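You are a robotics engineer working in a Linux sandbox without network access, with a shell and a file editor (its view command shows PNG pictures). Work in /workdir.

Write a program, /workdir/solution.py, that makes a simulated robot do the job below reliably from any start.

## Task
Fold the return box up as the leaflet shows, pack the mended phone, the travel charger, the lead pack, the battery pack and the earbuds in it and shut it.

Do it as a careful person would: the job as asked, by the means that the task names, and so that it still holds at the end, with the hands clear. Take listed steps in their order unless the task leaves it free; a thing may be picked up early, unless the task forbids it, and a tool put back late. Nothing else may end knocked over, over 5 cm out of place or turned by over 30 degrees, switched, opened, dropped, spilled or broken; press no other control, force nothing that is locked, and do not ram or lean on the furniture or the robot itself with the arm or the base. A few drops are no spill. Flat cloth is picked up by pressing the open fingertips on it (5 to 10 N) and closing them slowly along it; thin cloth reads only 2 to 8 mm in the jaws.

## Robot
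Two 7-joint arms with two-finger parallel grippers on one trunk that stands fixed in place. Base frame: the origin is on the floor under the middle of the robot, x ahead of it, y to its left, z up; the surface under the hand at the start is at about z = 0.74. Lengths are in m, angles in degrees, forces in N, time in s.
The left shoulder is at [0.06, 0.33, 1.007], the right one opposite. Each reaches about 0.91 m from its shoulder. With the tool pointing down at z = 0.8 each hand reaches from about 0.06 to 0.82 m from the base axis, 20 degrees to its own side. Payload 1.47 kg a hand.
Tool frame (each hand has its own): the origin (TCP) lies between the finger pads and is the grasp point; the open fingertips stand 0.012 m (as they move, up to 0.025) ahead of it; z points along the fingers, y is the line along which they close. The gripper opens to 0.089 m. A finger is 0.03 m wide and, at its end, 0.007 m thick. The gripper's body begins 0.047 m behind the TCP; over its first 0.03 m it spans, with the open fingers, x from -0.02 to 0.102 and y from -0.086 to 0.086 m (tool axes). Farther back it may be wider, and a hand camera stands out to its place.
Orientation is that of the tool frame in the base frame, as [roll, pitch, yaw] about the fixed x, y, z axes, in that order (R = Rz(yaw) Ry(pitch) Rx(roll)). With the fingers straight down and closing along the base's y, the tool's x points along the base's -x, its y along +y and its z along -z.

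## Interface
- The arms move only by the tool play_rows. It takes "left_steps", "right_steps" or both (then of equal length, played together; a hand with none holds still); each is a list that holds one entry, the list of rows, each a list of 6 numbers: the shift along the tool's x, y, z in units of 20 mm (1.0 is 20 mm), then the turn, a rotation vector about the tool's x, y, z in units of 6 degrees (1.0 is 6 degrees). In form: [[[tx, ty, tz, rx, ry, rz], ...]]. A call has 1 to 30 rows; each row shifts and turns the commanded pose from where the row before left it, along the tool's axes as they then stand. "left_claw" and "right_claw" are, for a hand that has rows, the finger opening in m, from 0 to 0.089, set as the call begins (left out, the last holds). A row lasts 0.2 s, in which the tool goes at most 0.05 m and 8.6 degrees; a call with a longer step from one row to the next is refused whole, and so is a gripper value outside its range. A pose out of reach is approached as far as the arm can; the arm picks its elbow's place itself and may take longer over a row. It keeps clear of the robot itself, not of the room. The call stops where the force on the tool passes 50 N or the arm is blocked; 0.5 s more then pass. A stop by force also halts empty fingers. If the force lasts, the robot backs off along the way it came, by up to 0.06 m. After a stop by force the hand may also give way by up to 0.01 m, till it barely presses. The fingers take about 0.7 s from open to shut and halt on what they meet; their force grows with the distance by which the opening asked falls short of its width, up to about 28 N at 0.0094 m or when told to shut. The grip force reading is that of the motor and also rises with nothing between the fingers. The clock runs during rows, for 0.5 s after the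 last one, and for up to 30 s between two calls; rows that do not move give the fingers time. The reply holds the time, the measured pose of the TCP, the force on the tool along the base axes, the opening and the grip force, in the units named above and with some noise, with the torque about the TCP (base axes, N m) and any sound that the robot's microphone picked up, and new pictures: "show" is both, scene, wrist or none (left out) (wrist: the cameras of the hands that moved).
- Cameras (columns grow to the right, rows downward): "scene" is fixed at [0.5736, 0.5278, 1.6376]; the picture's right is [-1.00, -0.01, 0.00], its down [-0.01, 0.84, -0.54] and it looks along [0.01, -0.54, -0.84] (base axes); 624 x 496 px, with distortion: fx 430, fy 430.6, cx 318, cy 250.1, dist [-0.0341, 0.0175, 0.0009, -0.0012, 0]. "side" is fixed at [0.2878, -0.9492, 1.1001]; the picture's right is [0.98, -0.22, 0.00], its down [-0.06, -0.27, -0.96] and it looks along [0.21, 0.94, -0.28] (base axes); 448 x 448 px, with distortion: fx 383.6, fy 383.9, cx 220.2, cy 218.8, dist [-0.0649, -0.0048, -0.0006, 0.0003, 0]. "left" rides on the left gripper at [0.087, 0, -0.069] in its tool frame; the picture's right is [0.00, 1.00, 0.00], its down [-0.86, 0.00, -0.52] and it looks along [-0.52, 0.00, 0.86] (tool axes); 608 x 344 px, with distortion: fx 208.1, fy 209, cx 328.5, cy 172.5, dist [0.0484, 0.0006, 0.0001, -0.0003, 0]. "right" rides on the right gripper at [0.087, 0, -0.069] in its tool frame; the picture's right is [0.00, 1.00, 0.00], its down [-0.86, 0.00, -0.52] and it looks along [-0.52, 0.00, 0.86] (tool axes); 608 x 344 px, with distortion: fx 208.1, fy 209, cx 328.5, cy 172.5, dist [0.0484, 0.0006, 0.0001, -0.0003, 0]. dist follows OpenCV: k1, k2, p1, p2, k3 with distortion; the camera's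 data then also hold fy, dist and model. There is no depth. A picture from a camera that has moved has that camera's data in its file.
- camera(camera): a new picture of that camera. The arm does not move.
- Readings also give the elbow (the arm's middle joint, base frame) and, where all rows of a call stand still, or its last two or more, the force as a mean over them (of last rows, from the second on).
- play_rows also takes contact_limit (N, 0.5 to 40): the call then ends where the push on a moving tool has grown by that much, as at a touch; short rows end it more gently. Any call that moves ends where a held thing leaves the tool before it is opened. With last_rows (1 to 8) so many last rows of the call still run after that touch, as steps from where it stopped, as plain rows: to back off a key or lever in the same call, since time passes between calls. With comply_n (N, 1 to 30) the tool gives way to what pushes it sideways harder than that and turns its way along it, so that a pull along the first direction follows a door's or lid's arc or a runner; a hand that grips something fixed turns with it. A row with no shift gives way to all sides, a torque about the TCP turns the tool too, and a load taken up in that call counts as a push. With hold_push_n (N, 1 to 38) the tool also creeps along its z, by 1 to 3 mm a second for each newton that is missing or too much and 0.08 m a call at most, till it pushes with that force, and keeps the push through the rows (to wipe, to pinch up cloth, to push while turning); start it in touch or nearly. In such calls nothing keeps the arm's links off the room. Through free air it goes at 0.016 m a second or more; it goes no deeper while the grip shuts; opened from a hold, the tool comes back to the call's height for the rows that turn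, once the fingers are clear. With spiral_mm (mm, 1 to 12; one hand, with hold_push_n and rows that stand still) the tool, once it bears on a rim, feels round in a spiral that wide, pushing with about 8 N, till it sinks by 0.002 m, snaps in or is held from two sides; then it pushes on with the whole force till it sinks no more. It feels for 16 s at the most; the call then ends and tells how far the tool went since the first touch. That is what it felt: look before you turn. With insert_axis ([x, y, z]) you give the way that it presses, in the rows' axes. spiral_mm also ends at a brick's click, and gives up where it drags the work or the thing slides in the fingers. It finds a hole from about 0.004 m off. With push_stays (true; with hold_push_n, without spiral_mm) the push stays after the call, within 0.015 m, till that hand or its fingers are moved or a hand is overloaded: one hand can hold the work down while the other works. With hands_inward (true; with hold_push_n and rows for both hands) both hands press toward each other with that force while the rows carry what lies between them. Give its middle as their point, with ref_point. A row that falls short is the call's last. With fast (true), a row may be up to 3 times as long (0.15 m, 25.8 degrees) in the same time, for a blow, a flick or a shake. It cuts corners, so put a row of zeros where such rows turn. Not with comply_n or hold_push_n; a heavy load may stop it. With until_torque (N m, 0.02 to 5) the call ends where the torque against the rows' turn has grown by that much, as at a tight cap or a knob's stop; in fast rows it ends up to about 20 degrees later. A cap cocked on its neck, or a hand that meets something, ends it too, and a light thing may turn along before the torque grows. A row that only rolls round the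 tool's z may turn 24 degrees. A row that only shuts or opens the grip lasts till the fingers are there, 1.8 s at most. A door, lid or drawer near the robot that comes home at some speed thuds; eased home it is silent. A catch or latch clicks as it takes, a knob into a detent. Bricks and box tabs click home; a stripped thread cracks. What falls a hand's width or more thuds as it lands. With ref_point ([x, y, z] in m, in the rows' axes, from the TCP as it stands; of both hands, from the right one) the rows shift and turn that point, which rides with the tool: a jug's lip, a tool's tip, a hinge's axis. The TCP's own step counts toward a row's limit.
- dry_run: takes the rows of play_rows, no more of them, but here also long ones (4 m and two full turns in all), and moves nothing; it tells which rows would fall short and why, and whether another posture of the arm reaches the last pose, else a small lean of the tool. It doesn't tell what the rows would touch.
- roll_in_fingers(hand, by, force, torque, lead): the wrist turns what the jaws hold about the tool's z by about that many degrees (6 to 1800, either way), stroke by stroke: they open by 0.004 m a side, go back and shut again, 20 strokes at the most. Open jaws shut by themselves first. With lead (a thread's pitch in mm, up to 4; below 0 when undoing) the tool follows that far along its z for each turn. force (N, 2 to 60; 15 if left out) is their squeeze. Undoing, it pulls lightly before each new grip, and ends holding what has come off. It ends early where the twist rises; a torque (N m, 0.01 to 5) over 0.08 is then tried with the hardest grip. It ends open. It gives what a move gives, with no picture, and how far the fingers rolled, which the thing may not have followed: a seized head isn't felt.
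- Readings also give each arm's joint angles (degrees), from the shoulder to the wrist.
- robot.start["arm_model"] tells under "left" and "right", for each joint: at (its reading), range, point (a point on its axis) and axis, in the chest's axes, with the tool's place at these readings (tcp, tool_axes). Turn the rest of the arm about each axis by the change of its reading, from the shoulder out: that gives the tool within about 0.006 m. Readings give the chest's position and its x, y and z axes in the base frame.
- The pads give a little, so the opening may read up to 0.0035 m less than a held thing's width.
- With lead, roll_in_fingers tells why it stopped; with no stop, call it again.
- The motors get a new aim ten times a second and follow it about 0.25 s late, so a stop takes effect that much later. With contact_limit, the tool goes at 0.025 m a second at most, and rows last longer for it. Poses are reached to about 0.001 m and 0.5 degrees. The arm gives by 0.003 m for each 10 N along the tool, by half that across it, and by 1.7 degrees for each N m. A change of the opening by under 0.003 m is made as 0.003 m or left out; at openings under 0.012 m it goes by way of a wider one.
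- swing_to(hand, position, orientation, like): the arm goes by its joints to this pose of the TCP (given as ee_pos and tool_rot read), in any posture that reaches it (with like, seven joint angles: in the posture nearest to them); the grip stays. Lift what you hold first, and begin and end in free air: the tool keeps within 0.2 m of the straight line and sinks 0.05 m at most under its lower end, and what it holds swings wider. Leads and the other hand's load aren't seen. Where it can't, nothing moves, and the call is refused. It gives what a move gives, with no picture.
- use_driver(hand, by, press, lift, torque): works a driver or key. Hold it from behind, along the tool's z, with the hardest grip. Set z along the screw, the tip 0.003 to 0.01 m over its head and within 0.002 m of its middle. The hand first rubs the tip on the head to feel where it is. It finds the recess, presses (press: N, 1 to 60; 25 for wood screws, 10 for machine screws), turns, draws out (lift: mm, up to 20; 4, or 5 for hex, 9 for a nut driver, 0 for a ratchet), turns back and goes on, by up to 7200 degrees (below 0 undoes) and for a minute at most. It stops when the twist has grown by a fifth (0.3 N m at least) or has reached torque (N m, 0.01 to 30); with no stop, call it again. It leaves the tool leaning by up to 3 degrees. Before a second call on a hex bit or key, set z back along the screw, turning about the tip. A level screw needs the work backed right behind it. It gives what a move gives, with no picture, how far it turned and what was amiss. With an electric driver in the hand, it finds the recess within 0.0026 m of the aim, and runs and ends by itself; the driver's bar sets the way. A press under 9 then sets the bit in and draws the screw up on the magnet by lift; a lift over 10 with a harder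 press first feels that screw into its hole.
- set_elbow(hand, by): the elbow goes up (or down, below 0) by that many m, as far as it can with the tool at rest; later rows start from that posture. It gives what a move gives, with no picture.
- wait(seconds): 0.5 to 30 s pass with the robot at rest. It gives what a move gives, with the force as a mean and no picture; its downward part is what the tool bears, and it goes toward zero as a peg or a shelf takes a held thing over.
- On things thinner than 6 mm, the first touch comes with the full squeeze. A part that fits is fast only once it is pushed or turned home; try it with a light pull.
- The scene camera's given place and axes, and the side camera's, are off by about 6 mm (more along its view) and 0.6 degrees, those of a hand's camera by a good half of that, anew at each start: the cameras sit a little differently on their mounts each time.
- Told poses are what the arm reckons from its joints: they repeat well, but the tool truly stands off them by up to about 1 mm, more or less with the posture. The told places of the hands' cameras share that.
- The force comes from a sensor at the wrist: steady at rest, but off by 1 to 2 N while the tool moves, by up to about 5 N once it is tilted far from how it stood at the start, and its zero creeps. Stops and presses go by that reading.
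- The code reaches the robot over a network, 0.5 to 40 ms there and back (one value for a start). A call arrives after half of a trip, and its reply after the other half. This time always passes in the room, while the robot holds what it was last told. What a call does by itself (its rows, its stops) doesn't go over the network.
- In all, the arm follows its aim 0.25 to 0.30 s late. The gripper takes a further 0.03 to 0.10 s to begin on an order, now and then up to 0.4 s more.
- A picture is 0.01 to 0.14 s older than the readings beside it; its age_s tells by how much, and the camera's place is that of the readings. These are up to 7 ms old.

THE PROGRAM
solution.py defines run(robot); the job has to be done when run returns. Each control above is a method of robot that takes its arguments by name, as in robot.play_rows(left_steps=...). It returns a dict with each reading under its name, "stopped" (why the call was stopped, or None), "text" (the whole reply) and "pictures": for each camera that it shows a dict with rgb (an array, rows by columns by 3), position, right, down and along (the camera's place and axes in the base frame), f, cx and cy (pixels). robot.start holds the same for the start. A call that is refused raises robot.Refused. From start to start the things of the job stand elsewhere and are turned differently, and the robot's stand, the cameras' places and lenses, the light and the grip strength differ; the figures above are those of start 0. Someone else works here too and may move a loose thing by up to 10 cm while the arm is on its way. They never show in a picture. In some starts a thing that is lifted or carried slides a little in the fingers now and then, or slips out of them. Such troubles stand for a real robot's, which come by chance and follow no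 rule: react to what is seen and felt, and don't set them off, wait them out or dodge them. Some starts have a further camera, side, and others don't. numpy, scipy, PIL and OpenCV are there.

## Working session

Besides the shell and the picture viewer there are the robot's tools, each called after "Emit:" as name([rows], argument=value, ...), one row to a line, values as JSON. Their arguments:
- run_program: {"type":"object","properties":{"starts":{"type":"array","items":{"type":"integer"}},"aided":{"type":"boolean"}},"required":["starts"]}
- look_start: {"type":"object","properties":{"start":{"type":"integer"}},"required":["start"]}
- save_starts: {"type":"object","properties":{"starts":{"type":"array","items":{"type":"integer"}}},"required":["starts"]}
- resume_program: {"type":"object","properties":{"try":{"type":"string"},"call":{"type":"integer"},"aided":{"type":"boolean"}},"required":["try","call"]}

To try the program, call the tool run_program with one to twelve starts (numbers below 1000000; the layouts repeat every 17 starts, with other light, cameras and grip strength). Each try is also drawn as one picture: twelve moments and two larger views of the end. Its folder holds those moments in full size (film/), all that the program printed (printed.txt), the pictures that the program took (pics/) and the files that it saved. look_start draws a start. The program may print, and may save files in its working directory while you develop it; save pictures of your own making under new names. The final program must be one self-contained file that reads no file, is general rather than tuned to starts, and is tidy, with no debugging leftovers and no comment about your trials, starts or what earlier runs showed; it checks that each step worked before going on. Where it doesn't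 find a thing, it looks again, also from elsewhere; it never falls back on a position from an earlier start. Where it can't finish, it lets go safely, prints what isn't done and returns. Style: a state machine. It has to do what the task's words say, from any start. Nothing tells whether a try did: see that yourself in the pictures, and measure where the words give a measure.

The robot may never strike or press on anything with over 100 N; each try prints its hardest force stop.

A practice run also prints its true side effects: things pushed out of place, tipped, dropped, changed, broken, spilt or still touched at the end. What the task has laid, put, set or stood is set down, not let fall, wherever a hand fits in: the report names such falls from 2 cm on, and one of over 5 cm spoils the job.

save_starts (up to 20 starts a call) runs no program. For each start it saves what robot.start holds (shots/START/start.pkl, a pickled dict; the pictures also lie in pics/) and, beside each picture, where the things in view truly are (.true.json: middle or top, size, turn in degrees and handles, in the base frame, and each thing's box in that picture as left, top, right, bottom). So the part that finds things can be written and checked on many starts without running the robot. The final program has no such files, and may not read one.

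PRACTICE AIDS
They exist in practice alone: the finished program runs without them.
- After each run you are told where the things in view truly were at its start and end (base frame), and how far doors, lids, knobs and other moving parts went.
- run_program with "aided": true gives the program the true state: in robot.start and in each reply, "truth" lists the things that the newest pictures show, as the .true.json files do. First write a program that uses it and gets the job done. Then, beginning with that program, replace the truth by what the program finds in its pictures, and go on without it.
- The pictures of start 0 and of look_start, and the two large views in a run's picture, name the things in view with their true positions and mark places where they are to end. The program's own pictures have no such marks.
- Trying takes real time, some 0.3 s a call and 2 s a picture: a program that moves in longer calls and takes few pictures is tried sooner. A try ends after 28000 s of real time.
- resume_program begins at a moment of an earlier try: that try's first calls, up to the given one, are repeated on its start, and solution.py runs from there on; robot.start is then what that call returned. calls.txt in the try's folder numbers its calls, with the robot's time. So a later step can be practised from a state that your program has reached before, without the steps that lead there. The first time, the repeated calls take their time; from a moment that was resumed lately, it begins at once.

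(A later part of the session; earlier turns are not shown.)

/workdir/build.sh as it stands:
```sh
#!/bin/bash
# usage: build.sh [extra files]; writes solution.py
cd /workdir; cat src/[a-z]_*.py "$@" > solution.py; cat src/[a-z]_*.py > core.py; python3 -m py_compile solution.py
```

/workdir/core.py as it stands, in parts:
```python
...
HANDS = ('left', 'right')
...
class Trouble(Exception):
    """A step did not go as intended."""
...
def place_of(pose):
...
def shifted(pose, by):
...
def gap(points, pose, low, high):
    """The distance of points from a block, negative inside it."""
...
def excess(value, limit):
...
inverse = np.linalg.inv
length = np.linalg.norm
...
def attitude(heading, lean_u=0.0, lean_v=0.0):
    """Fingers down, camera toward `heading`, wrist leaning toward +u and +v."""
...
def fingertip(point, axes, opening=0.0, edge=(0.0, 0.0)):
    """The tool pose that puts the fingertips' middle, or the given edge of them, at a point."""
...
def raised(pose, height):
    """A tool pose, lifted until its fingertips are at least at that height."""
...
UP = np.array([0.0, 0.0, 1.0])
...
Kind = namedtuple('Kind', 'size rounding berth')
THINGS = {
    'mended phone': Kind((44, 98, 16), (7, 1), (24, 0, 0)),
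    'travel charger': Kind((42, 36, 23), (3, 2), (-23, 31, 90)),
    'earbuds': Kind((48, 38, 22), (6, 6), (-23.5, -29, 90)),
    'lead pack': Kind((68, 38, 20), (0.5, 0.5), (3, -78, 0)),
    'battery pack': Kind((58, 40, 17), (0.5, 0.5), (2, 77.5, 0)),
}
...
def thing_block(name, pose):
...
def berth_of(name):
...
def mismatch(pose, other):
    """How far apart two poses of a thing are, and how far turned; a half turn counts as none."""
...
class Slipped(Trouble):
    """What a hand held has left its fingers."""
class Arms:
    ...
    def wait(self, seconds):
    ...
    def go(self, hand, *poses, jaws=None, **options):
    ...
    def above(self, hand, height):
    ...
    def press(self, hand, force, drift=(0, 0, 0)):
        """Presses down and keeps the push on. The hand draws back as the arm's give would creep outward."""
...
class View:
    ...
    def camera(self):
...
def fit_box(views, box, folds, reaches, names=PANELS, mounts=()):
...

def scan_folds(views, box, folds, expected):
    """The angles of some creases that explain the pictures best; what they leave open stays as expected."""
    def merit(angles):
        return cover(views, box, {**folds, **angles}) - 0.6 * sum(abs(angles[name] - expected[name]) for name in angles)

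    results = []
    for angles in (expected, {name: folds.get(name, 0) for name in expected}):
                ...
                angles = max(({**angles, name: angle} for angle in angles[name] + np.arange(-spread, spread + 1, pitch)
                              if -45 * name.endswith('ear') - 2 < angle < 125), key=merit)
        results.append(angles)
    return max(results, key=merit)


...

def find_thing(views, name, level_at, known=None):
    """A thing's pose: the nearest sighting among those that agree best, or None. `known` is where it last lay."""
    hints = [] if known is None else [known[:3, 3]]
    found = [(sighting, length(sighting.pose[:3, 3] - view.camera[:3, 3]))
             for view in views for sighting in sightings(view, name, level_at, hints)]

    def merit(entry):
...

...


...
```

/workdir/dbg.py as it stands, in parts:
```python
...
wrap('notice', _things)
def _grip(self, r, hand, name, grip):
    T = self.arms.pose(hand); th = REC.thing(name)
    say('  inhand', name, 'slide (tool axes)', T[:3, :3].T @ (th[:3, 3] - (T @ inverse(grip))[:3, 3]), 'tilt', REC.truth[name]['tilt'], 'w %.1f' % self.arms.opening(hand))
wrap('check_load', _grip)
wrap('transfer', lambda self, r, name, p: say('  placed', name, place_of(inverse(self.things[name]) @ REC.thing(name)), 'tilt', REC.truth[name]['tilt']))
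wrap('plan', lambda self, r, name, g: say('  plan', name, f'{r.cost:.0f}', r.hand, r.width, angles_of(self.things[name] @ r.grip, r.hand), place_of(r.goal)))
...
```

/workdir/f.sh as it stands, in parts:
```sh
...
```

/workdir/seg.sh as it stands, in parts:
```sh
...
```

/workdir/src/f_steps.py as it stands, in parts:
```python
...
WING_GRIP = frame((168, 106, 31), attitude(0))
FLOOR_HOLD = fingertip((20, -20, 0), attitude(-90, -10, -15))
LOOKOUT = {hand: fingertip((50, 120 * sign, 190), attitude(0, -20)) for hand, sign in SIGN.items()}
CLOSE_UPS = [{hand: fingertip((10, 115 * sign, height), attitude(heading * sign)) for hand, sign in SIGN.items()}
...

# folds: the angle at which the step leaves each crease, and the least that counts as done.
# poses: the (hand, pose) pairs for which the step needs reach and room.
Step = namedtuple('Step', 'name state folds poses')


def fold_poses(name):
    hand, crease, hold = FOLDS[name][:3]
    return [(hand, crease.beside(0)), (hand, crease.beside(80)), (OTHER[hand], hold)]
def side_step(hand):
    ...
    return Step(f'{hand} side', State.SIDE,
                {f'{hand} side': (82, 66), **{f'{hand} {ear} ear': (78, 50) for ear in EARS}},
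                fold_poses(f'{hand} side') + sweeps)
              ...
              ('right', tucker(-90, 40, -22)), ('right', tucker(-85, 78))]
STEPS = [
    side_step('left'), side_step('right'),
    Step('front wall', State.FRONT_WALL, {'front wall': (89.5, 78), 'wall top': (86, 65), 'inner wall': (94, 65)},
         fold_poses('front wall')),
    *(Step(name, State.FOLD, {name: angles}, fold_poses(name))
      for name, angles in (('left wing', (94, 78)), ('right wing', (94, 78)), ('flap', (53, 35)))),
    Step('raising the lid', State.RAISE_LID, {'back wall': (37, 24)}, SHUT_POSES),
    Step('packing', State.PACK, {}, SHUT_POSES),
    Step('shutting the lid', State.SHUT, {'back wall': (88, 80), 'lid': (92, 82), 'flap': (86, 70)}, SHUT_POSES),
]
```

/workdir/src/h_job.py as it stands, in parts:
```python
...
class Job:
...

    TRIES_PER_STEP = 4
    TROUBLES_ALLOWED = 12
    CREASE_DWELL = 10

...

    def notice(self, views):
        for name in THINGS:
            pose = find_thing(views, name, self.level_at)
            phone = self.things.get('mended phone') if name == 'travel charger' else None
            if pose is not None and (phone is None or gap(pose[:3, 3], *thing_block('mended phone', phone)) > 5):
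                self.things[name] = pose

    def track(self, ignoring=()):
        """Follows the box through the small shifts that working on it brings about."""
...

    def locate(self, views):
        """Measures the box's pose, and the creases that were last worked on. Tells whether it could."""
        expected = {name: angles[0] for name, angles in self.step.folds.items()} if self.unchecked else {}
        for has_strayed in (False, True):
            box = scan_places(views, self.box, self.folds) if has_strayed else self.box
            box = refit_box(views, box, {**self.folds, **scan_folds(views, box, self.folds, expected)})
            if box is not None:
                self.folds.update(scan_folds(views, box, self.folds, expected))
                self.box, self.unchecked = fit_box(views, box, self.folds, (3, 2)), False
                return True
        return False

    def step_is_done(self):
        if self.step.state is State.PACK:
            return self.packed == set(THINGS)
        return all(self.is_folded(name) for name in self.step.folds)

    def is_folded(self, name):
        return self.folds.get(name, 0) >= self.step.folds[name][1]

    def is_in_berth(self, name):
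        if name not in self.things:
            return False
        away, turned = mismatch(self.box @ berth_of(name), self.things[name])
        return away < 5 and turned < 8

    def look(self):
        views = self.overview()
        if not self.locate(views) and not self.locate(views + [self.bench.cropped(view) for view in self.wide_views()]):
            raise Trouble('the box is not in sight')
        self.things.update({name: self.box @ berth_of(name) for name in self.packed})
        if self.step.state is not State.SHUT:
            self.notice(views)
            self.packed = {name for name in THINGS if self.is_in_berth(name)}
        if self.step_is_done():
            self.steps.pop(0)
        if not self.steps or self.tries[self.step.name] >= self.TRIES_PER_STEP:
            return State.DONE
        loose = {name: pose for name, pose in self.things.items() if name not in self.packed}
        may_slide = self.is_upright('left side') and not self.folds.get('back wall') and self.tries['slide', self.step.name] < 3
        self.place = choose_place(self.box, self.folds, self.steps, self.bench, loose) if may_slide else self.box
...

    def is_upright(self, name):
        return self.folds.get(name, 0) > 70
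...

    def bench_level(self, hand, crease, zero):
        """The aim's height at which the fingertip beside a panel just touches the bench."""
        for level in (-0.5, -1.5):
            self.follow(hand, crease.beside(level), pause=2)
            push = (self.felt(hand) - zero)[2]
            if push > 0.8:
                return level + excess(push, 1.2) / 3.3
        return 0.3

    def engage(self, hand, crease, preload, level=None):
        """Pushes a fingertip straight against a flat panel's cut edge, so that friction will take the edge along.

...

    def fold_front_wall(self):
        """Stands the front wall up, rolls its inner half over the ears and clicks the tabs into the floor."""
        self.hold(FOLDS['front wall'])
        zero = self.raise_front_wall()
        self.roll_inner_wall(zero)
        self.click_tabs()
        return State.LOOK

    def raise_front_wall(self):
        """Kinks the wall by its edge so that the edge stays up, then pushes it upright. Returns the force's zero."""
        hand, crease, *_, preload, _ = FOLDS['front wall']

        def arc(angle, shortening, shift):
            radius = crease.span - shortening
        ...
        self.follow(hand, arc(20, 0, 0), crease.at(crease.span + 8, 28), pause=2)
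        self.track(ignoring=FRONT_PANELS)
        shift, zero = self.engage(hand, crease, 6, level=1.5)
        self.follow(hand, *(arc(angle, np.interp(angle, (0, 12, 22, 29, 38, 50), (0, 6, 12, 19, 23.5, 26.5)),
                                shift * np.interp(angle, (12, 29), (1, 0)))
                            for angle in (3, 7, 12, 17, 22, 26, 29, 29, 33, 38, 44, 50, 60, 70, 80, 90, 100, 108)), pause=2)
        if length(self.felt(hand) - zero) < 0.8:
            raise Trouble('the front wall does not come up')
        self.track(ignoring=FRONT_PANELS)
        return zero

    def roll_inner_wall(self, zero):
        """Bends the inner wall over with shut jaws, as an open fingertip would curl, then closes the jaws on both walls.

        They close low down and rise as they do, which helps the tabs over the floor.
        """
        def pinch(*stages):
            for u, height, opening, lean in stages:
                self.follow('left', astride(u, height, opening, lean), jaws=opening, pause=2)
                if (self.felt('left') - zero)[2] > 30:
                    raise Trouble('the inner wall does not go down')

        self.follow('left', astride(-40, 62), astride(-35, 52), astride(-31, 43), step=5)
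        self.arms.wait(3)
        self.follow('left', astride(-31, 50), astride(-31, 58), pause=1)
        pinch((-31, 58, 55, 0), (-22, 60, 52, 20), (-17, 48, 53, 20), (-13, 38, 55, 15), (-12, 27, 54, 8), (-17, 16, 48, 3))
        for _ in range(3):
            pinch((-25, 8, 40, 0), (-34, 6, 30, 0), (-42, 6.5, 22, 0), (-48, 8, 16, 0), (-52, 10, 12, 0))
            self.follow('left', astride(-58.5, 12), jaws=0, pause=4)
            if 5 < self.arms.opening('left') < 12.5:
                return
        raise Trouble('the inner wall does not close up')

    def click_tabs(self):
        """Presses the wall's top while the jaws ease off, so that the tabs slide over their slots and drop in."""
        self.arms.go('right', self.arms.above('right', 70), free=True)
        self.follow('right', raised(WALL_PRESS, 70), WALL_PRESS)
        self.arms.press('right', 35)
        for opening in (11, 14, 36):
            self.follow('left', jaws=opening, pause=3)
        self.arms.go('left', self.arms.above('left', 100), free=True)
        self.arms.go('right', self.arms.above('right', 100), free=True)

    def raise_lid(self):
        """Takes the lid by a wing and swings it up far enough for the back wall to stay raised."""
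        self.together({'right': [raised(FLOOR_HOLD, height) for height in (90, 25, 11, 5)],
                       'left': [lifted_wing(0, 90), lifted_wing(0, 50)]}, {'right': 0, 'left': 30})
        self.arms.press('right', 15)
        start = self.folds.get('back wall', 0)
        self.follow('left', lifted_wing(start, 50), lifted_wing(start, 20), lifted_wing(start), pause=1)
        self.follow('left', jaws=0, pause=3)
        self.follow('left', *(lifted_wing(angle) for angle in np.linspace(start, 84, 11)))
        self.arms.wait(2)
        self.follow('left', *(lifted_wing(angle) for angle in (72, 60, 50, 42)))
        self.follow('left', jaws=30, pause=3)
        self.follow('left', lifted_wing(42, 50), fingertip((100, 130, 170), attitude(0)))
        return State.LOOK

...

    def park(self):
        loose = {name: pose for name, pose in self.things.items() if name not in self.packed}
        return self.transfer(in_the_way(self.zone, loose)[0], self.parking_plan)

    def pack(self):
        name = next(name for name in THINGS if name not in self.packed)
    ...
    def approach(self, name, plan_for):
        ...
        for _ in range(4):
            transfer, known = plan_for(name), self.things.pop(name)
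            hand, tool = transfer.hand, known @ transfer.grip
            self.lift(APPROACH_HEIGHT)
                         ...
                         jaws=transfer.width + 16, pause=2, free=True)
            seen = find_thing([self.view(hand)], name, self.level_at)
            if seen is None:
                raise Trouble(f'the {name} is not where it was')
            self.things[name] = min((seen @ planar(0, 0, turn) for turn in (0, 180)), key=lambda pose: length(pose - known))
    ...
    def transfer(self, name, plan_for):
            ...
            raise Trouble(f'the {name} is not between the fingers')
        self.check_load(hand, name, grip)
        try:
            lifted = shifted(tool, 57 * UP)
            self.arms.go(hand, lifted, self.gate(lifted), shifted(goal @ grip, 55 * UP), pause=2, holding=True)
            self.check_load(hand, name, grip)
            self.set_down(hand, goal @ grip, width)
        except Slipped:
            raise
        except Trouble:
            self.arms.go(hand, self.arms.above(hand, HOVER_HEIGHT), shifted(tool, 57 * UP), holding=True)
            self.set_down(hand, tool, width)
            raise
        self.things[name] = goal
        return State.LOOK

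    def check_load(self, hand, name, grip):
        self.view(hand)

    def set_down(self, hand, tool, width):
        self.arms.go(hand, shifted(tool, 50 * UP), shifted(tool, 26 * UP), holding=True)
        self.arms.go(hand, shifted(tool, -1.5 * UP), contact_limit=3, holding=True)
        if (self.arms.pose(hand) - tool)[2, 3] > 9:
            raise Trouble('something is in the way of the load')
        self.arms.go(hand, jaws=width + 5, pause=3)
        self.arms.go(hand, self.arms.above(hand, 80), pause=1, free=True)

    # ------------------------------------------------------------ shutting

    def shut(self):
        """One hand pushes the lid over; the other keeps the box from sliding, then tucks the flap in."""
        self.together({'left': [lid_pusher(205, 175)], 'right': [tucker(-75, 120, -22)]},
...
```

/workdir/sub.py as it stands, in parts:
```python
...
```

```bash
cd /workdir && ./seg.sh runs/052_start103 'FOLD flap' 1 | ./f.sh | sed 's/ [LR]LW[0-9]*//g; s/ [0-9]*s / /' | cut -c1-70 | sed -n 6,28p | paste - - ; ./seg.sh runs/052_start104 'FOLD flap' 2 | ./f.sh | sed 's/ [LR]LW[0-9]*//g; s/ [0-9]*s / /' | cut -c1-70 | sed -n 6,28p | paste - - 
```

```text
#218 L(272,10,4.6) F(0,0,0) |	#219 L(273,11,0.7) F(0,0,0) |
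#220 L(273,11,0.0) F(0,1,0) |	#221 L(259,11,2.7) F(1,0,3) |
#222 L(254,11,3.0) F(2,0,3) |	#223 L(248,10,2.9) F(1,1,2) |
#224 L(242,10,2.9) F(1,0,2) |	#225 L(232,10,22.7) F(0,1,0) |
#226 L(273,11,3.2) F(0,1,0) |	#227 L(233,11,29.7) F(0,0,0) |
#228 L(273,10,31.4) F(0,0,0) |	#229 L(273,11,4.3) F(0,0,0) |
#230 L(273,11,4.5) F(0,0,0) |	#231 L(273,11,0.0) F(0,1,0) |
#232 L(273,10,-0.1) F(0,0,3) |	#233 L(265,11,2.4) F(12,-3,0) | LF3
#234 L(265,11,2.7) F(13,0,0) | LF4	#235 L(264,11,2.4) F(14,-1,0) | LF3
#236 L(264,11,2.4) F(15,-1,0) | LF3	#237 L(255,11,24.7) F(12,2,4) | LF40
#238 L(272,10,2.0) F(0,0,0) | LF15	#239 L(235,11,31.3) F(3,-1,2) | LF90
#240 L(221,11,29.7) F(4,-1,0) | LF112	
#259 L(272,10,3.9) F(0,0,0) |	#260 L(272,10,0.2) F(0,0,0) |
#261 L(272,9,-0.5) F(0,0,0) |	#262 L(258,10,2.2) F(2,0,2) |
#263 L(253,10,2.4) F(2,0,3) |	#264 L(247,10,2.1) F(1,1,1) |
#265 L(241,10,2.3) F(1,0,1) |	#266 L(231,10,22.0) F(0,0,-1) |
#267 L(272,10,2.8) F(0,0,0) |	#268 L(232,10,29.7) F(0,1,0) |
#269 L(273,10,31.4) F(0,0,0) |	#270 L(272,10,3.4) F(0,1,0) |
#271 L(272,10,3.7) F(0,0,0) |	#272 L(272,10,-0.1) F(0,0,0) |
#273 L(272,10,-0.5) F(0,0,0) |	#274 L(265,10,3.6) F(12,-4,-1) | LF6
#275 L(265,11,3.9) F(14,-2,-1) | LF6	#276 L(265,11,3.8) F(14,0,-1) | LF6
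#277 L(265,11,3.8) F(15,0,-1) | LF6	#278 L(255,11,25.2) F(11,3,2) | LF42
#279 L(273,10,2.2) F(0,0,0) | LF16	#280 L(235,10,30.9) F(4,-1,1) | LF91
#281 L(221,11,29.0) F(4,0,-1) | LF113	
```

```bash
cd /workdir && python3 - <<'EOF'
from sub import *
# --- berths
sub('a', "Kind((44, 98, 16), (7, 1), (24, 0, 0))", "Kind((44, 98, 16), (7, 1), (30, 0, 0))")
sub('a', "(3, 2), (-23, 31, 90))", "(3, 2), (-22, 31.5, 90))")
sub('a', "(6, 6), (-23.5, -29, 90))", "(6, 6), (-22, -30, 90))")
sub('a', "(0.5, 0.5), (3, -78, 0))", "(0.5, 0.5), (3, -80, 0))")
sub('a', "(0.5, 0.5), (2, 77.5, 0))", "(0.5, 0.5), (2, 79, 0))")
# --- steps
between('f', "# folds: the angle at which", "def fold_poses", '''# folds: the angle at which the step leaves each crease, and the least that counts as done.
# poses: the (hand, pose) pairs for which the step needs reach and room.
# settles: the angles to which the step brings creases that were folded before.
Step = namedtuple('Step', 'name state folds poses settles', defaults=[{}])


''')
sub('f', "{f'{hand} side': (82, 66), **{f'{hand} {ear} ear': (78, 50) for ear in EARS}}", "{f'{hand} side': (84, 66), **{f'{hand} {ear} ear': (83, 50) for ear in EARS}}")
s=open('src/f_steps.py').read(); i=s.index("STEPS = [")
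open('src/f_steps.py','w').write(s[:i]+'''STEPS = [
    side_step('left'), side_step('right'),
    Step('front wall', State.FRONT_WALL, {'front wall': (89.3, 78), 'wall top': (88, 0), 'inner wall': (91, 0)},
         fold_poses('front wall'), {f'{hand} {part}': 89.5 for hand in HANDS for part in ('side', 'front ear')}),
    *(Step(name, State.FOLD, {name: angles}, fold_poses(name))
      for name, angles in (('left wing', (95, 78)), ('right wing', (95, 78)), ('flap', (55, 35)))),
    Step('raising the lid', State.RAISE_LID, {'back wall': (37, 30)}, SHUT_POSES, {'left wing': 90}),
    Step('packing', State.PACK, {'back wall': (37, 0)}, SHUT_POSES),
    Step('keeping the lid raised', State.RAISE_LID, {'back wall': (37, 30)}, SHUT_POSES),
    Step('shutting the lid', State.SHUT, {'back wall': (87.3, 80), 'lid': (92.7, 86), 'flap': (87, 0)}, SHUT_POSES),
]
''')
sub('f', "FLOOR_HOLD = fingertip((20, -20, 0), attitude(-90, -10, -15))\n", "")
# --- vision
between('c', "def scan_folds(", "    results = []", '''def scan_folds(views, box, folds, expected):
    """The angles of some creases that explain the pictures best; one that is about as expected counts as such."""
    def merit(angles):
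        return cover(views, box, {**folds, **angles}) - 0.6 * sum(abs(angles[name] - expected[name]) for name in angles)

''')
sub('c', "if -45 * name.endswith('ear') - 2 < angle < 125), key=merit)", "if -45 * name.endswith('ear') - 3 < angle < max(expected[name], 87) + 10), key=merit)")
sub('c', "    return max(results, key=merit)", '''    return {name: expected[name] if abs(angle - expected[name]) < 6.5 else angle
            for name, angle in max(results, key=merit).items()}''')
sub('d', '''def find_thing(views, name, level_at, known=None):
    """A thing's pose: the nearest sighting among those that agree best, or None. `known` is where it last lay."""
    hints = [] if known is None else [known[:3, 3]]
    found = [(sighting, length(sighting.pose[:3, 3] - view.camera[:3, 3]))
             for view in views for sighting in sightings(view, name, level_at, hints)]
''', '''def find_thing(views, name, level_at, known):
    """A thing's pose: the nearest sighting among those that agree best, or None.

    `known` tells where things last lay. The phone's dark screen is easily taken for the charger.
    """
    hints = [known[name][:3, 3]] if name in known else []
    found = [(sighting, length(sighting.pose[:3, 3] - view.camera[:3, 3]))
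             for view in views for sighting in sightings(view, name, level_at, hints)]
    if name == 'travel charger' and 'mended phone' in known:
        phone = thing_block('mended phone', known['mended phone'])
        found = [entry for entry in found if gap(entry[0].pose[:3, 3], *phone) > 8]
''')
# --- job
between('h', "    def notice(self, views):", "    def track(", '''    def notice(self, views):
        for name in THINGS:
            pose = None if name in self.packed else find_thing(views, name, self.level_at, self.things)
            if pose is not None:
                self.things[name] = pose

''')
between('h', "    def locate(self, views):", "    def is_upright(", '''    def locate(self, views):
        """Measures the box's pose, and the creases that were last worked on. Tells whether it could."""
        expected = {name: angles[0] for name, angles in self.step.folds.items()} if self.unchecked else {}
        for has_strayed in (False, True):
            box = scan_places(views, self.box, self.folds) if has_strayed else self.box
            box = refit_box(views, box, {**self.folds, **scan_folds(views, box, self.folds, expected)})
            if box is not None:
                self.folds.update(scan_folds(views, box, self.folds, expected))
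                if self.unchecked and self.step_is_done():
                    self.folds.update({**expected, **self.step.settles} if self.step.settles else {})
                self.box, self.unchecked = fit_box(views, box, self.folds, (3, 2)), False
                return True
        return False

    def step_is_done(self):
        if self.step.state is State.PACK:
            return self.packed == set(THINGS)
        if self.step.state is State.FRONT_WALL and not self.arms.clicks and self.tries['pressing the tabs'] < 2:
            return False
        return all(self.is_folded(name) for name in self.step.folds)

    def is_folded(self, name):
        return self.folds.get(name, 0) >= self.step.folds[name][1]

    def is_in_berth(self, name):
        if name not in self.things:
            return False
        away, turned = mismatch(self.box @ berth_of(name), self.things[name])
        return away < 4 and turned < 6

    def loose_things(self):
        return {name: pose for name, pose in self.things.items() if name not in self.packed}

    def look(self):
        views = self.overview()
        if not self.locate(views) and not self.locate(views + [self.bench.cropped(view) for view in self.wide_views()]):
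            raise Trouble('the box is not in sight')
        self.notice(views)
        self.packed |= {name for name in THINGS if self.is_in_berth(name)}
        self.things.update({name: self.box @ berth_of(name) for name in self.packed})
        while self.steps and self.step_is_done():
            self.steps.pop(0)
        if not self.steps or self.tries[self.step.name] >= self.TRIES_ALLOWED.get(self.step.state, 4):
            return State.DONE
        loose = self.loose_things()
        may_slide = self.is_upright('left side') and not self.folds.get('back wall') and self.tries['slide', self.step.name] < 3
        self.place = choose_place(self.box, self.folds, self.steps, self.bench, loose) if may_slide else self.box
        self.zone = work_zone(self.box, self.place, self.folds, self.step)
        if in_the_way(self.zone, loose) and self.tries['park', self.step.name] < 6:
            return State.PARK
        if self.place is not self.box:
            return State.SLIDE
        self.tries[self.step.name] += 1
        self.unchecked = True
        return self.step.state

''')
sub('h', "    TRIES_PER_STEP = 4\n    TROUBLES_ALLOWED = 12\n", "    TRIES_ALLOWED = {State.FRONT_WALL: 6, State.PACK: 20}\n    TROUBLES_ALLOWED = 16\n")
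between('h', "    def bench_level(", "    def engage(", '''    def bench_level(self, hand, crease, zero):
        """The aim's height at which the fingertip beside a panel just touches the bench, or would if that reached so far."""
        lag = (self.arms.pose(hand) - self.arms.aim[hand])[2, 3]
        for level in np.array((-0.4, -1.3, -2.2)) - lag:
            self.follow(hand, crease.beside(level), pause=2)
            push = (self.felt(hand) - zero)[2]
            if push > 0.8:
                return level + excess(push, 1.2) / 3.3
        return 0.3 - lag

''')
between('h', "    def fold_front_wall(self):", "    def raise_front_wall(", '''    def fold_front_wall(self):
        """Stands the front wall up, rolls its inner half over the ears and clicks the tabs into the floor."""
        self.hold(FOLDS['front wall'])
        if self.folds.get('front wall', 0) < 25:
            self.raise_front_wall()
            self.bend_inner_wall()
        else:
            self.catch_front_wall()
        self.roll_inner_wall()
        self.click_tabs()
        return State.LOOK

''')
sub('h', '''then pushes it upright. Returns the force's zero."""''', '''then pushes it upright."""''')
between('h', '''        self.track(ignoring=FRONT_PANELS)
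        return zero
''', "    def raise_lid(self):", '''        self.track(ignoring=FRONT_PANELS)

    def bend_inner_wall(self):
        """Begins the roll with shut jaws, as an open fingertip would curl."""
        self.follow('left', astride(-40, 62), astride(-35, 52), astride(-31, 43), step=5)
        self.arms.wait(3)
        self.follow('left', astride(-31, 50), astride(-31, 58), pause=1)
        self.follow('left', astride(-31, 58, 55), jaws=55, pause=2)

    def catch_front_wall(self):
        """Pushes a wall that has sprung halfway back upright again, with the other finger over the inner wall."""
        wide = astride(-36, 70, 88, 35)
        self.follow('left', self.crane(wide), jaws=88, pause=2)
        self.follow('left', wide, astride(-14, 77, 88, 35), astride(8, 87, 88, 35), step=10)
        self.follow('left', astride(-15, 75, 60, 35), jaws=60, pause=2)

    def roll_inner_wall(self):
        """Closes the jaws on both walls. They close low down and rise as they do, which helps the tabs over the floor."""
        def pinch(*stages):
            for u, height, opening, lean in stages:
                self.follow('left', astride(u, height, opening, lean), jaws=opening, pause=2)
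                if self.felt('left')[2] > 30:
                    raise Trouble('the inner wall does not go down')

        pinch((-22, 60, 52, 20), (-17, 48, 53, 20), (-13, 38, 55, 15), (-12, 27, 54, 8), (-17, 16, 48, 3))
        for _ in range(3):
            pinch((-25, 8, 40, 0), (-34, 6, 30, 0), (-42, 6.5, 22, 0), (-48, 8, 16, 0), (-52, 10, 12, 0))
            self.follow('left', astride(-58.5, 12), jaws=0, pause=4)
            if 5 < self.arms.opening('left') < 12.5:
                return
        raise Trouble('the inner wall does not close up')

    def click_tabs(self):
        """Presses the wall's top while the jaws ease off, so that the tabs slide over their slots and drop in."""
        self.arms.go('right', self.arms.above('right', 70), free=True)
        self.follow('right', raised(WALL_PRESS, 70), WALL_PRESS)
        self.arms.press('right', 35)
        self.tries['pressing the tabs'] += 1
        for opening in (11, 14, 0, 11, 14):
            if not self.arms.clicks:
                self.follow('left', jaws=opening, pause=3)
        self.follow('left', jaws=36, pause=3)
        self.arms.go('left', self.arms.above('left', 100), free=True)
        self.arms.go('right', self.arms.above('right', 100), free=True)

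''')
sub('h', "self.crane(wide)", "shifted(wide, 50 * UP)")
sub('h', '''        self.together({'right': [raised(FLOOR_HOLD, height) for height in (90, 25, 11, 5)],
                       'left': [lifted_wing(0, 90), lifted_wing(0, 50)]}, {'right': 0, 'left': 30})
        self.arms.press('right', 15)
        start = self.folds.get('back wall', 0)
        self.follow('left', lifted_wing(start, 50), lifted_wing(start, 20), lifted_wing(start), pause=1)
        self.follow('left', jaws=0, pause=3)
''', '''        start = self.folds.get('back wall', 0)
        self.together({'right': [raised(WALL_PRESS, 90), WALL_PRESS],
                       'left': [raised(lifted_wing(start, 90), 170), lifted_wing(start, 50)]}, {'right': 0, 'left': 30})
        self.arms.press('right', 15)
        self.follow('left', lifted_wing(start, 20), lifted_wing(start), pause=1)
        self.follow('left', jaws=0, pause=3)
        if not 0.3 < self.arms.opening('left') < 6:
            raise Trouble('the wing is not between the fingers')
''')
between('h', "    def park(self):", "    def pack(self):", '''    def park(self):
        self.tries['park', self.step.name] += 1
        return self.transfer(in_the_way(self.zone, self.loose_things())[0], self.parking_plan)

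''')
sub('h', '''            transfer, known = plan_for(name), self.things.pop(name)
''', '''            transfer, known = plan_for(name), self.things[name]
''')
sub('h', '''            seen = find_thing([self.view(hand)], name, self.level_at)
            if seen is None:
''', '''            seen = find_thing([self.view(hand)], name, self.level_at, self.things)
            if seen is None:
                del self.things[name]
''')
between('h', "        self.check_load(hand, name, grip)\n        try:", "    # ------------------------------------------------------------ shutting", '''        try:
            lifted = shifted(tool, 57 * UP)
            self.arms.go(hand, lifted, self.gate(lifted), shifted(goal @ grip, 55 * UP), pause=2, holding=True)
            self.set_down(hand, goal @ grip, width)
        except Slipped:
            raise
        except Trouble:
            self.arms.go(hand, self.arms.above(hand, HOVER_HEIGHT), shifted(tool, 57 * UP), holding=True)
            self.set_down(hand, tool, width)
            raise
        self.things[name] = goal
        return State.LOOK

    def set_down(self, hand, tool, width):
        """Lowers a load until it rests, and lets go if that is where it should."""
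        self.arms.go(hand, shifted(tool, 50 * UP), shifted(tool, 26 * UP), holding=True)
        for limit in (3, 7):
            self.arms.go(hand, shifted(tool, -1.5 * UP), contact_limit=limit, holding=True)
            if (self.arms.pose(hand) - tool)[2, 3] < 9:
                break
        else:
            raise Trouble('something is in the way of the load')
        if abs(self.arms.opening(hand) - width) > 5:
            raise Slipped('the load left the fingers')
        self.arms.go(hand, jaws=width + 5, pause=3)
        self.arms.go(hand, self.arms.above(hand, 80), pause=1, free=True)

''')
sub('h', "        self.things[name] = goal\n        return State.LOOK", "        self.things[name] = goal\n        if self.is_in_berth(name):\n            self.packed.add(name)\n        return State.LOOK")
s=open('dbg.py').read()
s=s.replace('''def _grip(self, r, hand, name, grip):
    T = self.arms.pose(hand); th = REC.thing(name)
    say('  inhand', name, 'slide (tool axes)', T[:3, :3].T @ (th[:3, 3] - (T @ inverse(grip))[:3, 3]), 'tilt', REC.truth[name]['tilt'], 'w %.1f' % self.arms.opening(hand))
wrap('check_load', _grip)
''','')
s=s.replace("wrap('transfer', lambda self, r, name, p: say('  placed', name, place_of(inverse(self.things[name]) @ REC.thing(name)), 'tilt', REC.truth[name]['tilt']))","wrap('transfer', lambda self, r, name, p: say('  placed', name, place_of(inverse(REC.box()) @ REC.thing(name)), '%.1f %.0f' % mismatch(REC.box() @ berth_of(name), REC.thing(name)), 'tilt', REC.truth[name]['tilt']))")
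open('dbg.py','w').write(s)
EOF
sed -n '/def transfer/,/def set_down/p' src/h_job.py
cat > t15.py <<'EOF'
from off import *
import sys
SH={'back wall': 87.3, 'lid': 92.7, 'flap': 87}
for d,ks in (('runs/052_start103',(370,391,412)),('runs/052_start104',(496,)),('runs/052_start102',(350,))):
    C=load(d); J=pickle.load(open(d+'/jobs.pkl','rb'))
    for k in ks:
        p=max(x for x in J if x<k); j=job_at(d,p); V=[j['bench'].cropped(v) for v in views_of(C[k-1],j['mounts'])+views_of(C[k],j['mounts'])]; tb=true_box(C[k]); tf={**j['folds'],**true_folds(C[k])}
        f0={**tf,'back wall':37,'lid':0,'flap':55}; b0=true_box(C[p])
        s=scan_folds(V,b0,f0,SH); b=refit_box(V,b0,{**f0,**s}); print(d[-3:],k,place_of(inverse(tb)@b0),s,b is not None and place_of(inverse(tb)@b), b is not None and scan_folds(V,b,f0,SH))
        out=[]
        for L in (92.7,88,84,78,70):
            f={**tf,**SH,'lid':L}; b=fit_box(V,b0,f,(12,5,2)); out.append(f'{L}: {agreement(V,b,f):.2f} {cover(V,b,f):.0f}')
        print('    ',' | '.join(out))
EOF
./build.sh dbg.py; python3 t15.py
```

```text
    def transfer(self, name, plan_for):
        """Picks a thing up and sets it down at the goal of a plan."""
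        _, hand, width, grip, goal = self.approach(name, plan_for)
        self.tries['carry', name] += 1
        source = self.things.pop(name)
        tool = source @ grip
        self.arms.go(hand, raised(tool, 45), raised(tool, THINGS[name].size[2] + 10))
        if self.arms.go(hand, tool, contact_limit=6):
            raise Trouble(f'the fingers met something on the way down to the {name}')
        self.arms.go(hand, jaws=0, pause=4)
        if abs(self.arms.opening(hand) - width) > 5:
            raise Trouble(f'the {name} is not between the fingers')
        try:
            lifted = shifted(tool, 57 * UP)
            self.arms.go(hand, lifted, self.gate(lifted), shifted(goal @ grip, 55 * UP), pause=2, holding=True)
            self.set_down(hand, goal @ grip, width)
        except Slipped:
            raise
        except Trouble:
            self.arms.go(hand, self.arms.above(hand, HOVER_HEIGHT), shifted(tool, 57 * UP), holding=True)
            self.set_down(hand, tool, width)
            raise
        self.things[name] = goal
        if self.is_in_berth(name):
            self.packed.add(name)
        return State.LOOK

    def set_down(self, hand, tool, width):
103 370 [ 2.2  0.6 -0. ] {'back wall': 87.3, 'lid': 92.7, 'flap': np.int64(51)} [0.6 0.9 0.2] {'back wall': 87.3, 'lid': 92.7, 'flap': 87}
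     92.7: 0.77 23517 | 88: 0.65 23335 | 84: 0.59 22930 | 78: 0.51 21529 | 70: 0.21 19427
103 391 [-8.9 -3.1 -1. ] {'back wall': np.float64(75.3), 'lid': np.float64(101.7), 'flap': 87} [-10.   -3.2  -0.1] {'back wall': np.float64(75.3), 'lid': np.float64(101.7), 'flap': 87}
     92.7: 0.87 24158 | 88: 0.66 23805 | 84: 0.62 23416 | 78: 0.54 21994 | 70: 0.27 19943
103 412 [-7.7 -2.5  1. ] {'back wall': np.float64(78.3), 'lid': 92.7, 'flap': 87} False False
     92.7: 0.90 24889 | 88: 0.68 24458 | 84: 0.66 23831 | 78: 0.56 22811 | 70: 0.42 20248
104 496 [ 0.  0. -1.] {'back wall': 87.3, 'lid': 92.7, 'flap': 87} [-0.7  0.   0.5] {'back wall': 87.3, 'lid': 92.7, 'flap': 87}
     92.7: 0.49 18650 | 88: 0.40 18123 | 84: 0.36 17887 | 78: 0.33 17005 | 70: 0.50 19195
102 350 [-1.   0.1  0. ] {'back wall': np.int64(19), 'lid': np.int64(3), 'flap': np.int64(31)} [ 0.8  0.7 -0.4] {'back wall': np.int64(19), 'lid': np.int64(3), 'flap': np.int64(55)}
     92.7: 0.58 15962 | 88: 0.51 15823 | 84: 0.53 14624 | 78: 0.36 14434 | 70: 0.28 13429
```

```bash
cd /workdir && ls && wc -l src/*.py && cat build.sh dbg.py ov.sh
```

```text
__pycache__
build.sh
core.py
dbg.py
exp
f.sh
lg.sh
lib.py
lib_old.py
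mk.sh
mont.py
off.py
ov.sh
pics
plan.py
res.py
runs
seg.sh
shots
sl.sh
solution.py
src
start0
stats.py
sub.py
t1.py
t10.py
t11.py
t12.py
t13.py
t14.py
t15.py
t2.py
t3.py
t4.py
t5.py
t6.py
t7.py
t8.py
t9.py
tools.py
v
  313 src/a_geometry.py
  128 src/b_arms.py
  286 src/c_vision.py
  133 src/d_things.py
   39 src/e_bench.py
  126 src/f_steps.py
  108 src/g_plans.py
  528 src/h_job.py
 1661 total
#!/bin/bash
# usage: build.sh [extra files]; writes solution.py
cd /workdir; cat src/[a-z]_*.py "$@" > solution.py; cat src/[a-z]_*.py > core.py; python3 -m py_compile solution.py


# ================================================================ practice recorder (not part of the program)
import inspect, pickle, builtins, traceback
np.set_printoptions(precision=1, suppress=True, linewidth=200)
def say(*a):
    with open('log.txt', 'a') as f: builtins.print(*a, file=f)
def print(*a):
    say('PRINT', *a); builtins.print(*a)
class Recorder:
    def __init__(s, robot):
        s.r = robot; s.Refused = robot.Refused; s.start = robot.start; s.calls = []; s.truth = {}; s.fresh = set(); s.last = {}; s.jobs = {}
        s.keep('start', {}, robot.start)
    def box(s):
        b = s.truth.get('return box')
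        if not b: return None
        return planar(b['centre'][0] * 1000, b['centre'][1] * 1000, (b['yaw'] + 180) % 180 - 90)
    def thing(s, n):
        t = s.truth[n]; return frame((t['centre'][0] * 1000, t['centre'][1] * 1000, (t['centre'][2] - t['size'][2] / 2) * 1000 - 740), rotation((0, 0, t['yaw'])))
    def keep(s, name, args, o):
        s.last.update(o); tr = o.get('truth')
        if tr:
            if isinstance(tr, dict): tr = tr.get('things', tr)
            s.fresh = {t['name'] for t in tr}; s.truth.update({t['name']: t for t in tr})
        c = {**s.last, 'pictures': None, **o}
        c['pictures'] = {k: {**p, 'rgb': cv2.imencode('.png', np.asarray(p['rgb']))[1]} for k, p in (o.get('pictures') or {}).items()}
        s.calls.append((name, args, c, dict(s.truth)))
    def state(s):
        ab = lambda k: ''.join(w[0] for w in k.split()[2:]).upper()
        B = s.box()
        if B is None: return ''
        return '| ' + ' '.join(f"{ab(k)}{t['now']:.0f}" for k, t in s.truth.items() if 'now' in t and abs(t['now']) > 0.5 and k in s.fresh) + ' B(%.0f,%.0f,%.0f)' % tuple(place_of(B))
    def __getattr__(s, name):
        def call(**args):
            st = [f for f in inspect.stack(0)[1:] if not isinstance(f.frame.f_locals.get('self'), Arms) and not f.function.startswith('<') and f.function not in ('follow', 'together', 'g', 'view', 'lift', 'views_from')]
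            o = getattr(s.r, name)(**args); s.keep(name, args, o)
            if name == 'camera': return o
            job = next((f.frame.f_locals['self'] for f in st if isinstance(f.frame.f_locals.get('self'), Job)), None)
            B = getattr(job, 'box', None)
            if B is None: B = np.eye(4)
            msg = f"#{BASE + len(s.calls) - 1} {o['clock']:.0f}s {st[0].function}:{st[0].lineno}"
            for h in HANDS:
                if name == 'play_rows' and h + '_steps' not in args: continue
                P = frame(np.array(s.last[h + '_ee_pos']) * 1000 - (0, 0, 740), Rotation.from_euler('xyz', s.last[h + '_tool_rot'], degrees=True).as_matrix())
                w = s.last[h + '_width'] * 1000; p = carry(inverse(B) @ P, (0, 0, tip_depth(w))); F = B[:3, :3].T @ s.last[h + '_force']
                msg += f" {h[0].upper()}({p[0]:.0f},{p[1]:.0f},{p[2]:.1f}) F({F[0]:.0f},{F[1]:.0f},{F[2]:.0f})" + (f" w{w:.1f}" if w > 1 else '')
            extra = [l[:140] for l in o['text'].split('\n') if l and not l.startswith(('clock', 'left_', 'right_', 'chest', 'left joints allow', 'right joints allow', 'picture'))]
            if name != 'camera': say(msg, *extra, s.state())
            return o
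        return call
    def dump(s):
        pickle.dump(s.calls, open('calls.pkl', 'wb')); pickle.dump(s.jobs, open('jobs.pkl', 'wb'))
def true_folds():
    return {(k[11:].replace('lid ', '') if k != 'return box lid' else 'lid'): t['now'] for k, t in REC.truth.items() if 'now' in t}
ASSIST = False
BASE = 0
def wrap(name, after):
    f = getattr(Job, name)
    def g(self, *a, **k):
        r = f(self, *a, **k)
        if REC.truth: after(self, r, *a)
        return r
    setattr(Job, name, g)
def _box(tag):
    def after(self, r, *a):
        e = place_of(inverse(REC.box()) @ self.box); tf = true_folds()
        bad = {k: (round(self.folds.get(k, 0)), round(v)) for k, v in tf.items() if abs(self.folds.get(k, 0) - v) > 8}
        say(f'  {tag} {self.step.name} err', e, {k: v for k, v in bad.items() if 'ear' not in k or abs(v[0] - v[1]) > 20}, '' if r is not False else 'FAILED')
        if ASSIST:
            if length(e[:2]) > 3 or abs(e[2]) > 1.5: say('  ASSIST box', tag, self.step.name, e); self.box = REC.box()
            if tag == 'locate':
                for k, (nom, least) in self.step.folds.items():
                    if (self.folds.get(k, 0) >= least) != (tf[k] >= least): say('  ASSIST fold', k, self.folds.get(k, 0), tf[k]); self.folds[k] = tf[k]
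    return after
wrap('track', _box('track')); wrap('locate', _box('locate'))
def _things(self, r, *a):
    say('  things', {n[:4]: '%.0f,%.0f' % mismatch(p, REC.thing(n)) for n, p in self.things.items() if n in REC.truth})
wrap('notice', _things)
wrap('transfer', lambda self, r, name, p: say('  placed', name, place_of(inverse(REC.box()) @ REC.thing(name)), '%.1f %.0f' % mismatch(REC.box() @ berth_of(name), REC.thing(name)), 'tilt', REC.truth[name]['tilt']))
wrap('plan', lambda self, r, name, g: say('  plan', name, f'{r.cost:.0f}', r.hand, r.width, angles_of(self.things[name] @ r.grip, r.hand), place_of(r.goal)))
_look = Job.look
def look(self):
    st = _look(self)
    say('STATE', st.name, self.steps and self.step.name, 'call', BASE + len(REC.calls) - 1, f"{REC.last['clock']:.0f}s", place_of(self.box), '->' if st in (State.SLIDE, State.PARK) else '', place_of(self.place) if st in (State.SLIDE, State.PARK) else '', [np.round(REC.last[h + '_joint angles']).astype(int).tolist() for h in HANDS])
    REC.jobs[BASE + len(REC.calls) - 1] = (st.name, pickle.dumps({k: (v.__dict__ if k == 'bench' else [t.name for t in v] if k == 'steps' else v) for k, v in self.__dict__.items() if k not in ('robot', 'arms')}))
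    return st
Job.look = look
_run = run
def run(robot):
    global REC
    REC = Recorder(robot)
    try: _run(REC)
    except Exception: say(traceback.format_exc())
    finally: REC.dump()
#!/bin/bash
# overview of a run: states, troubles, clicks
grep -v '^  things\|^  track' $1/log.txt | grep -v '^#' | sed 's/\[\[.*//; s/  */ /g' | cut -c1-${W:-150}
```

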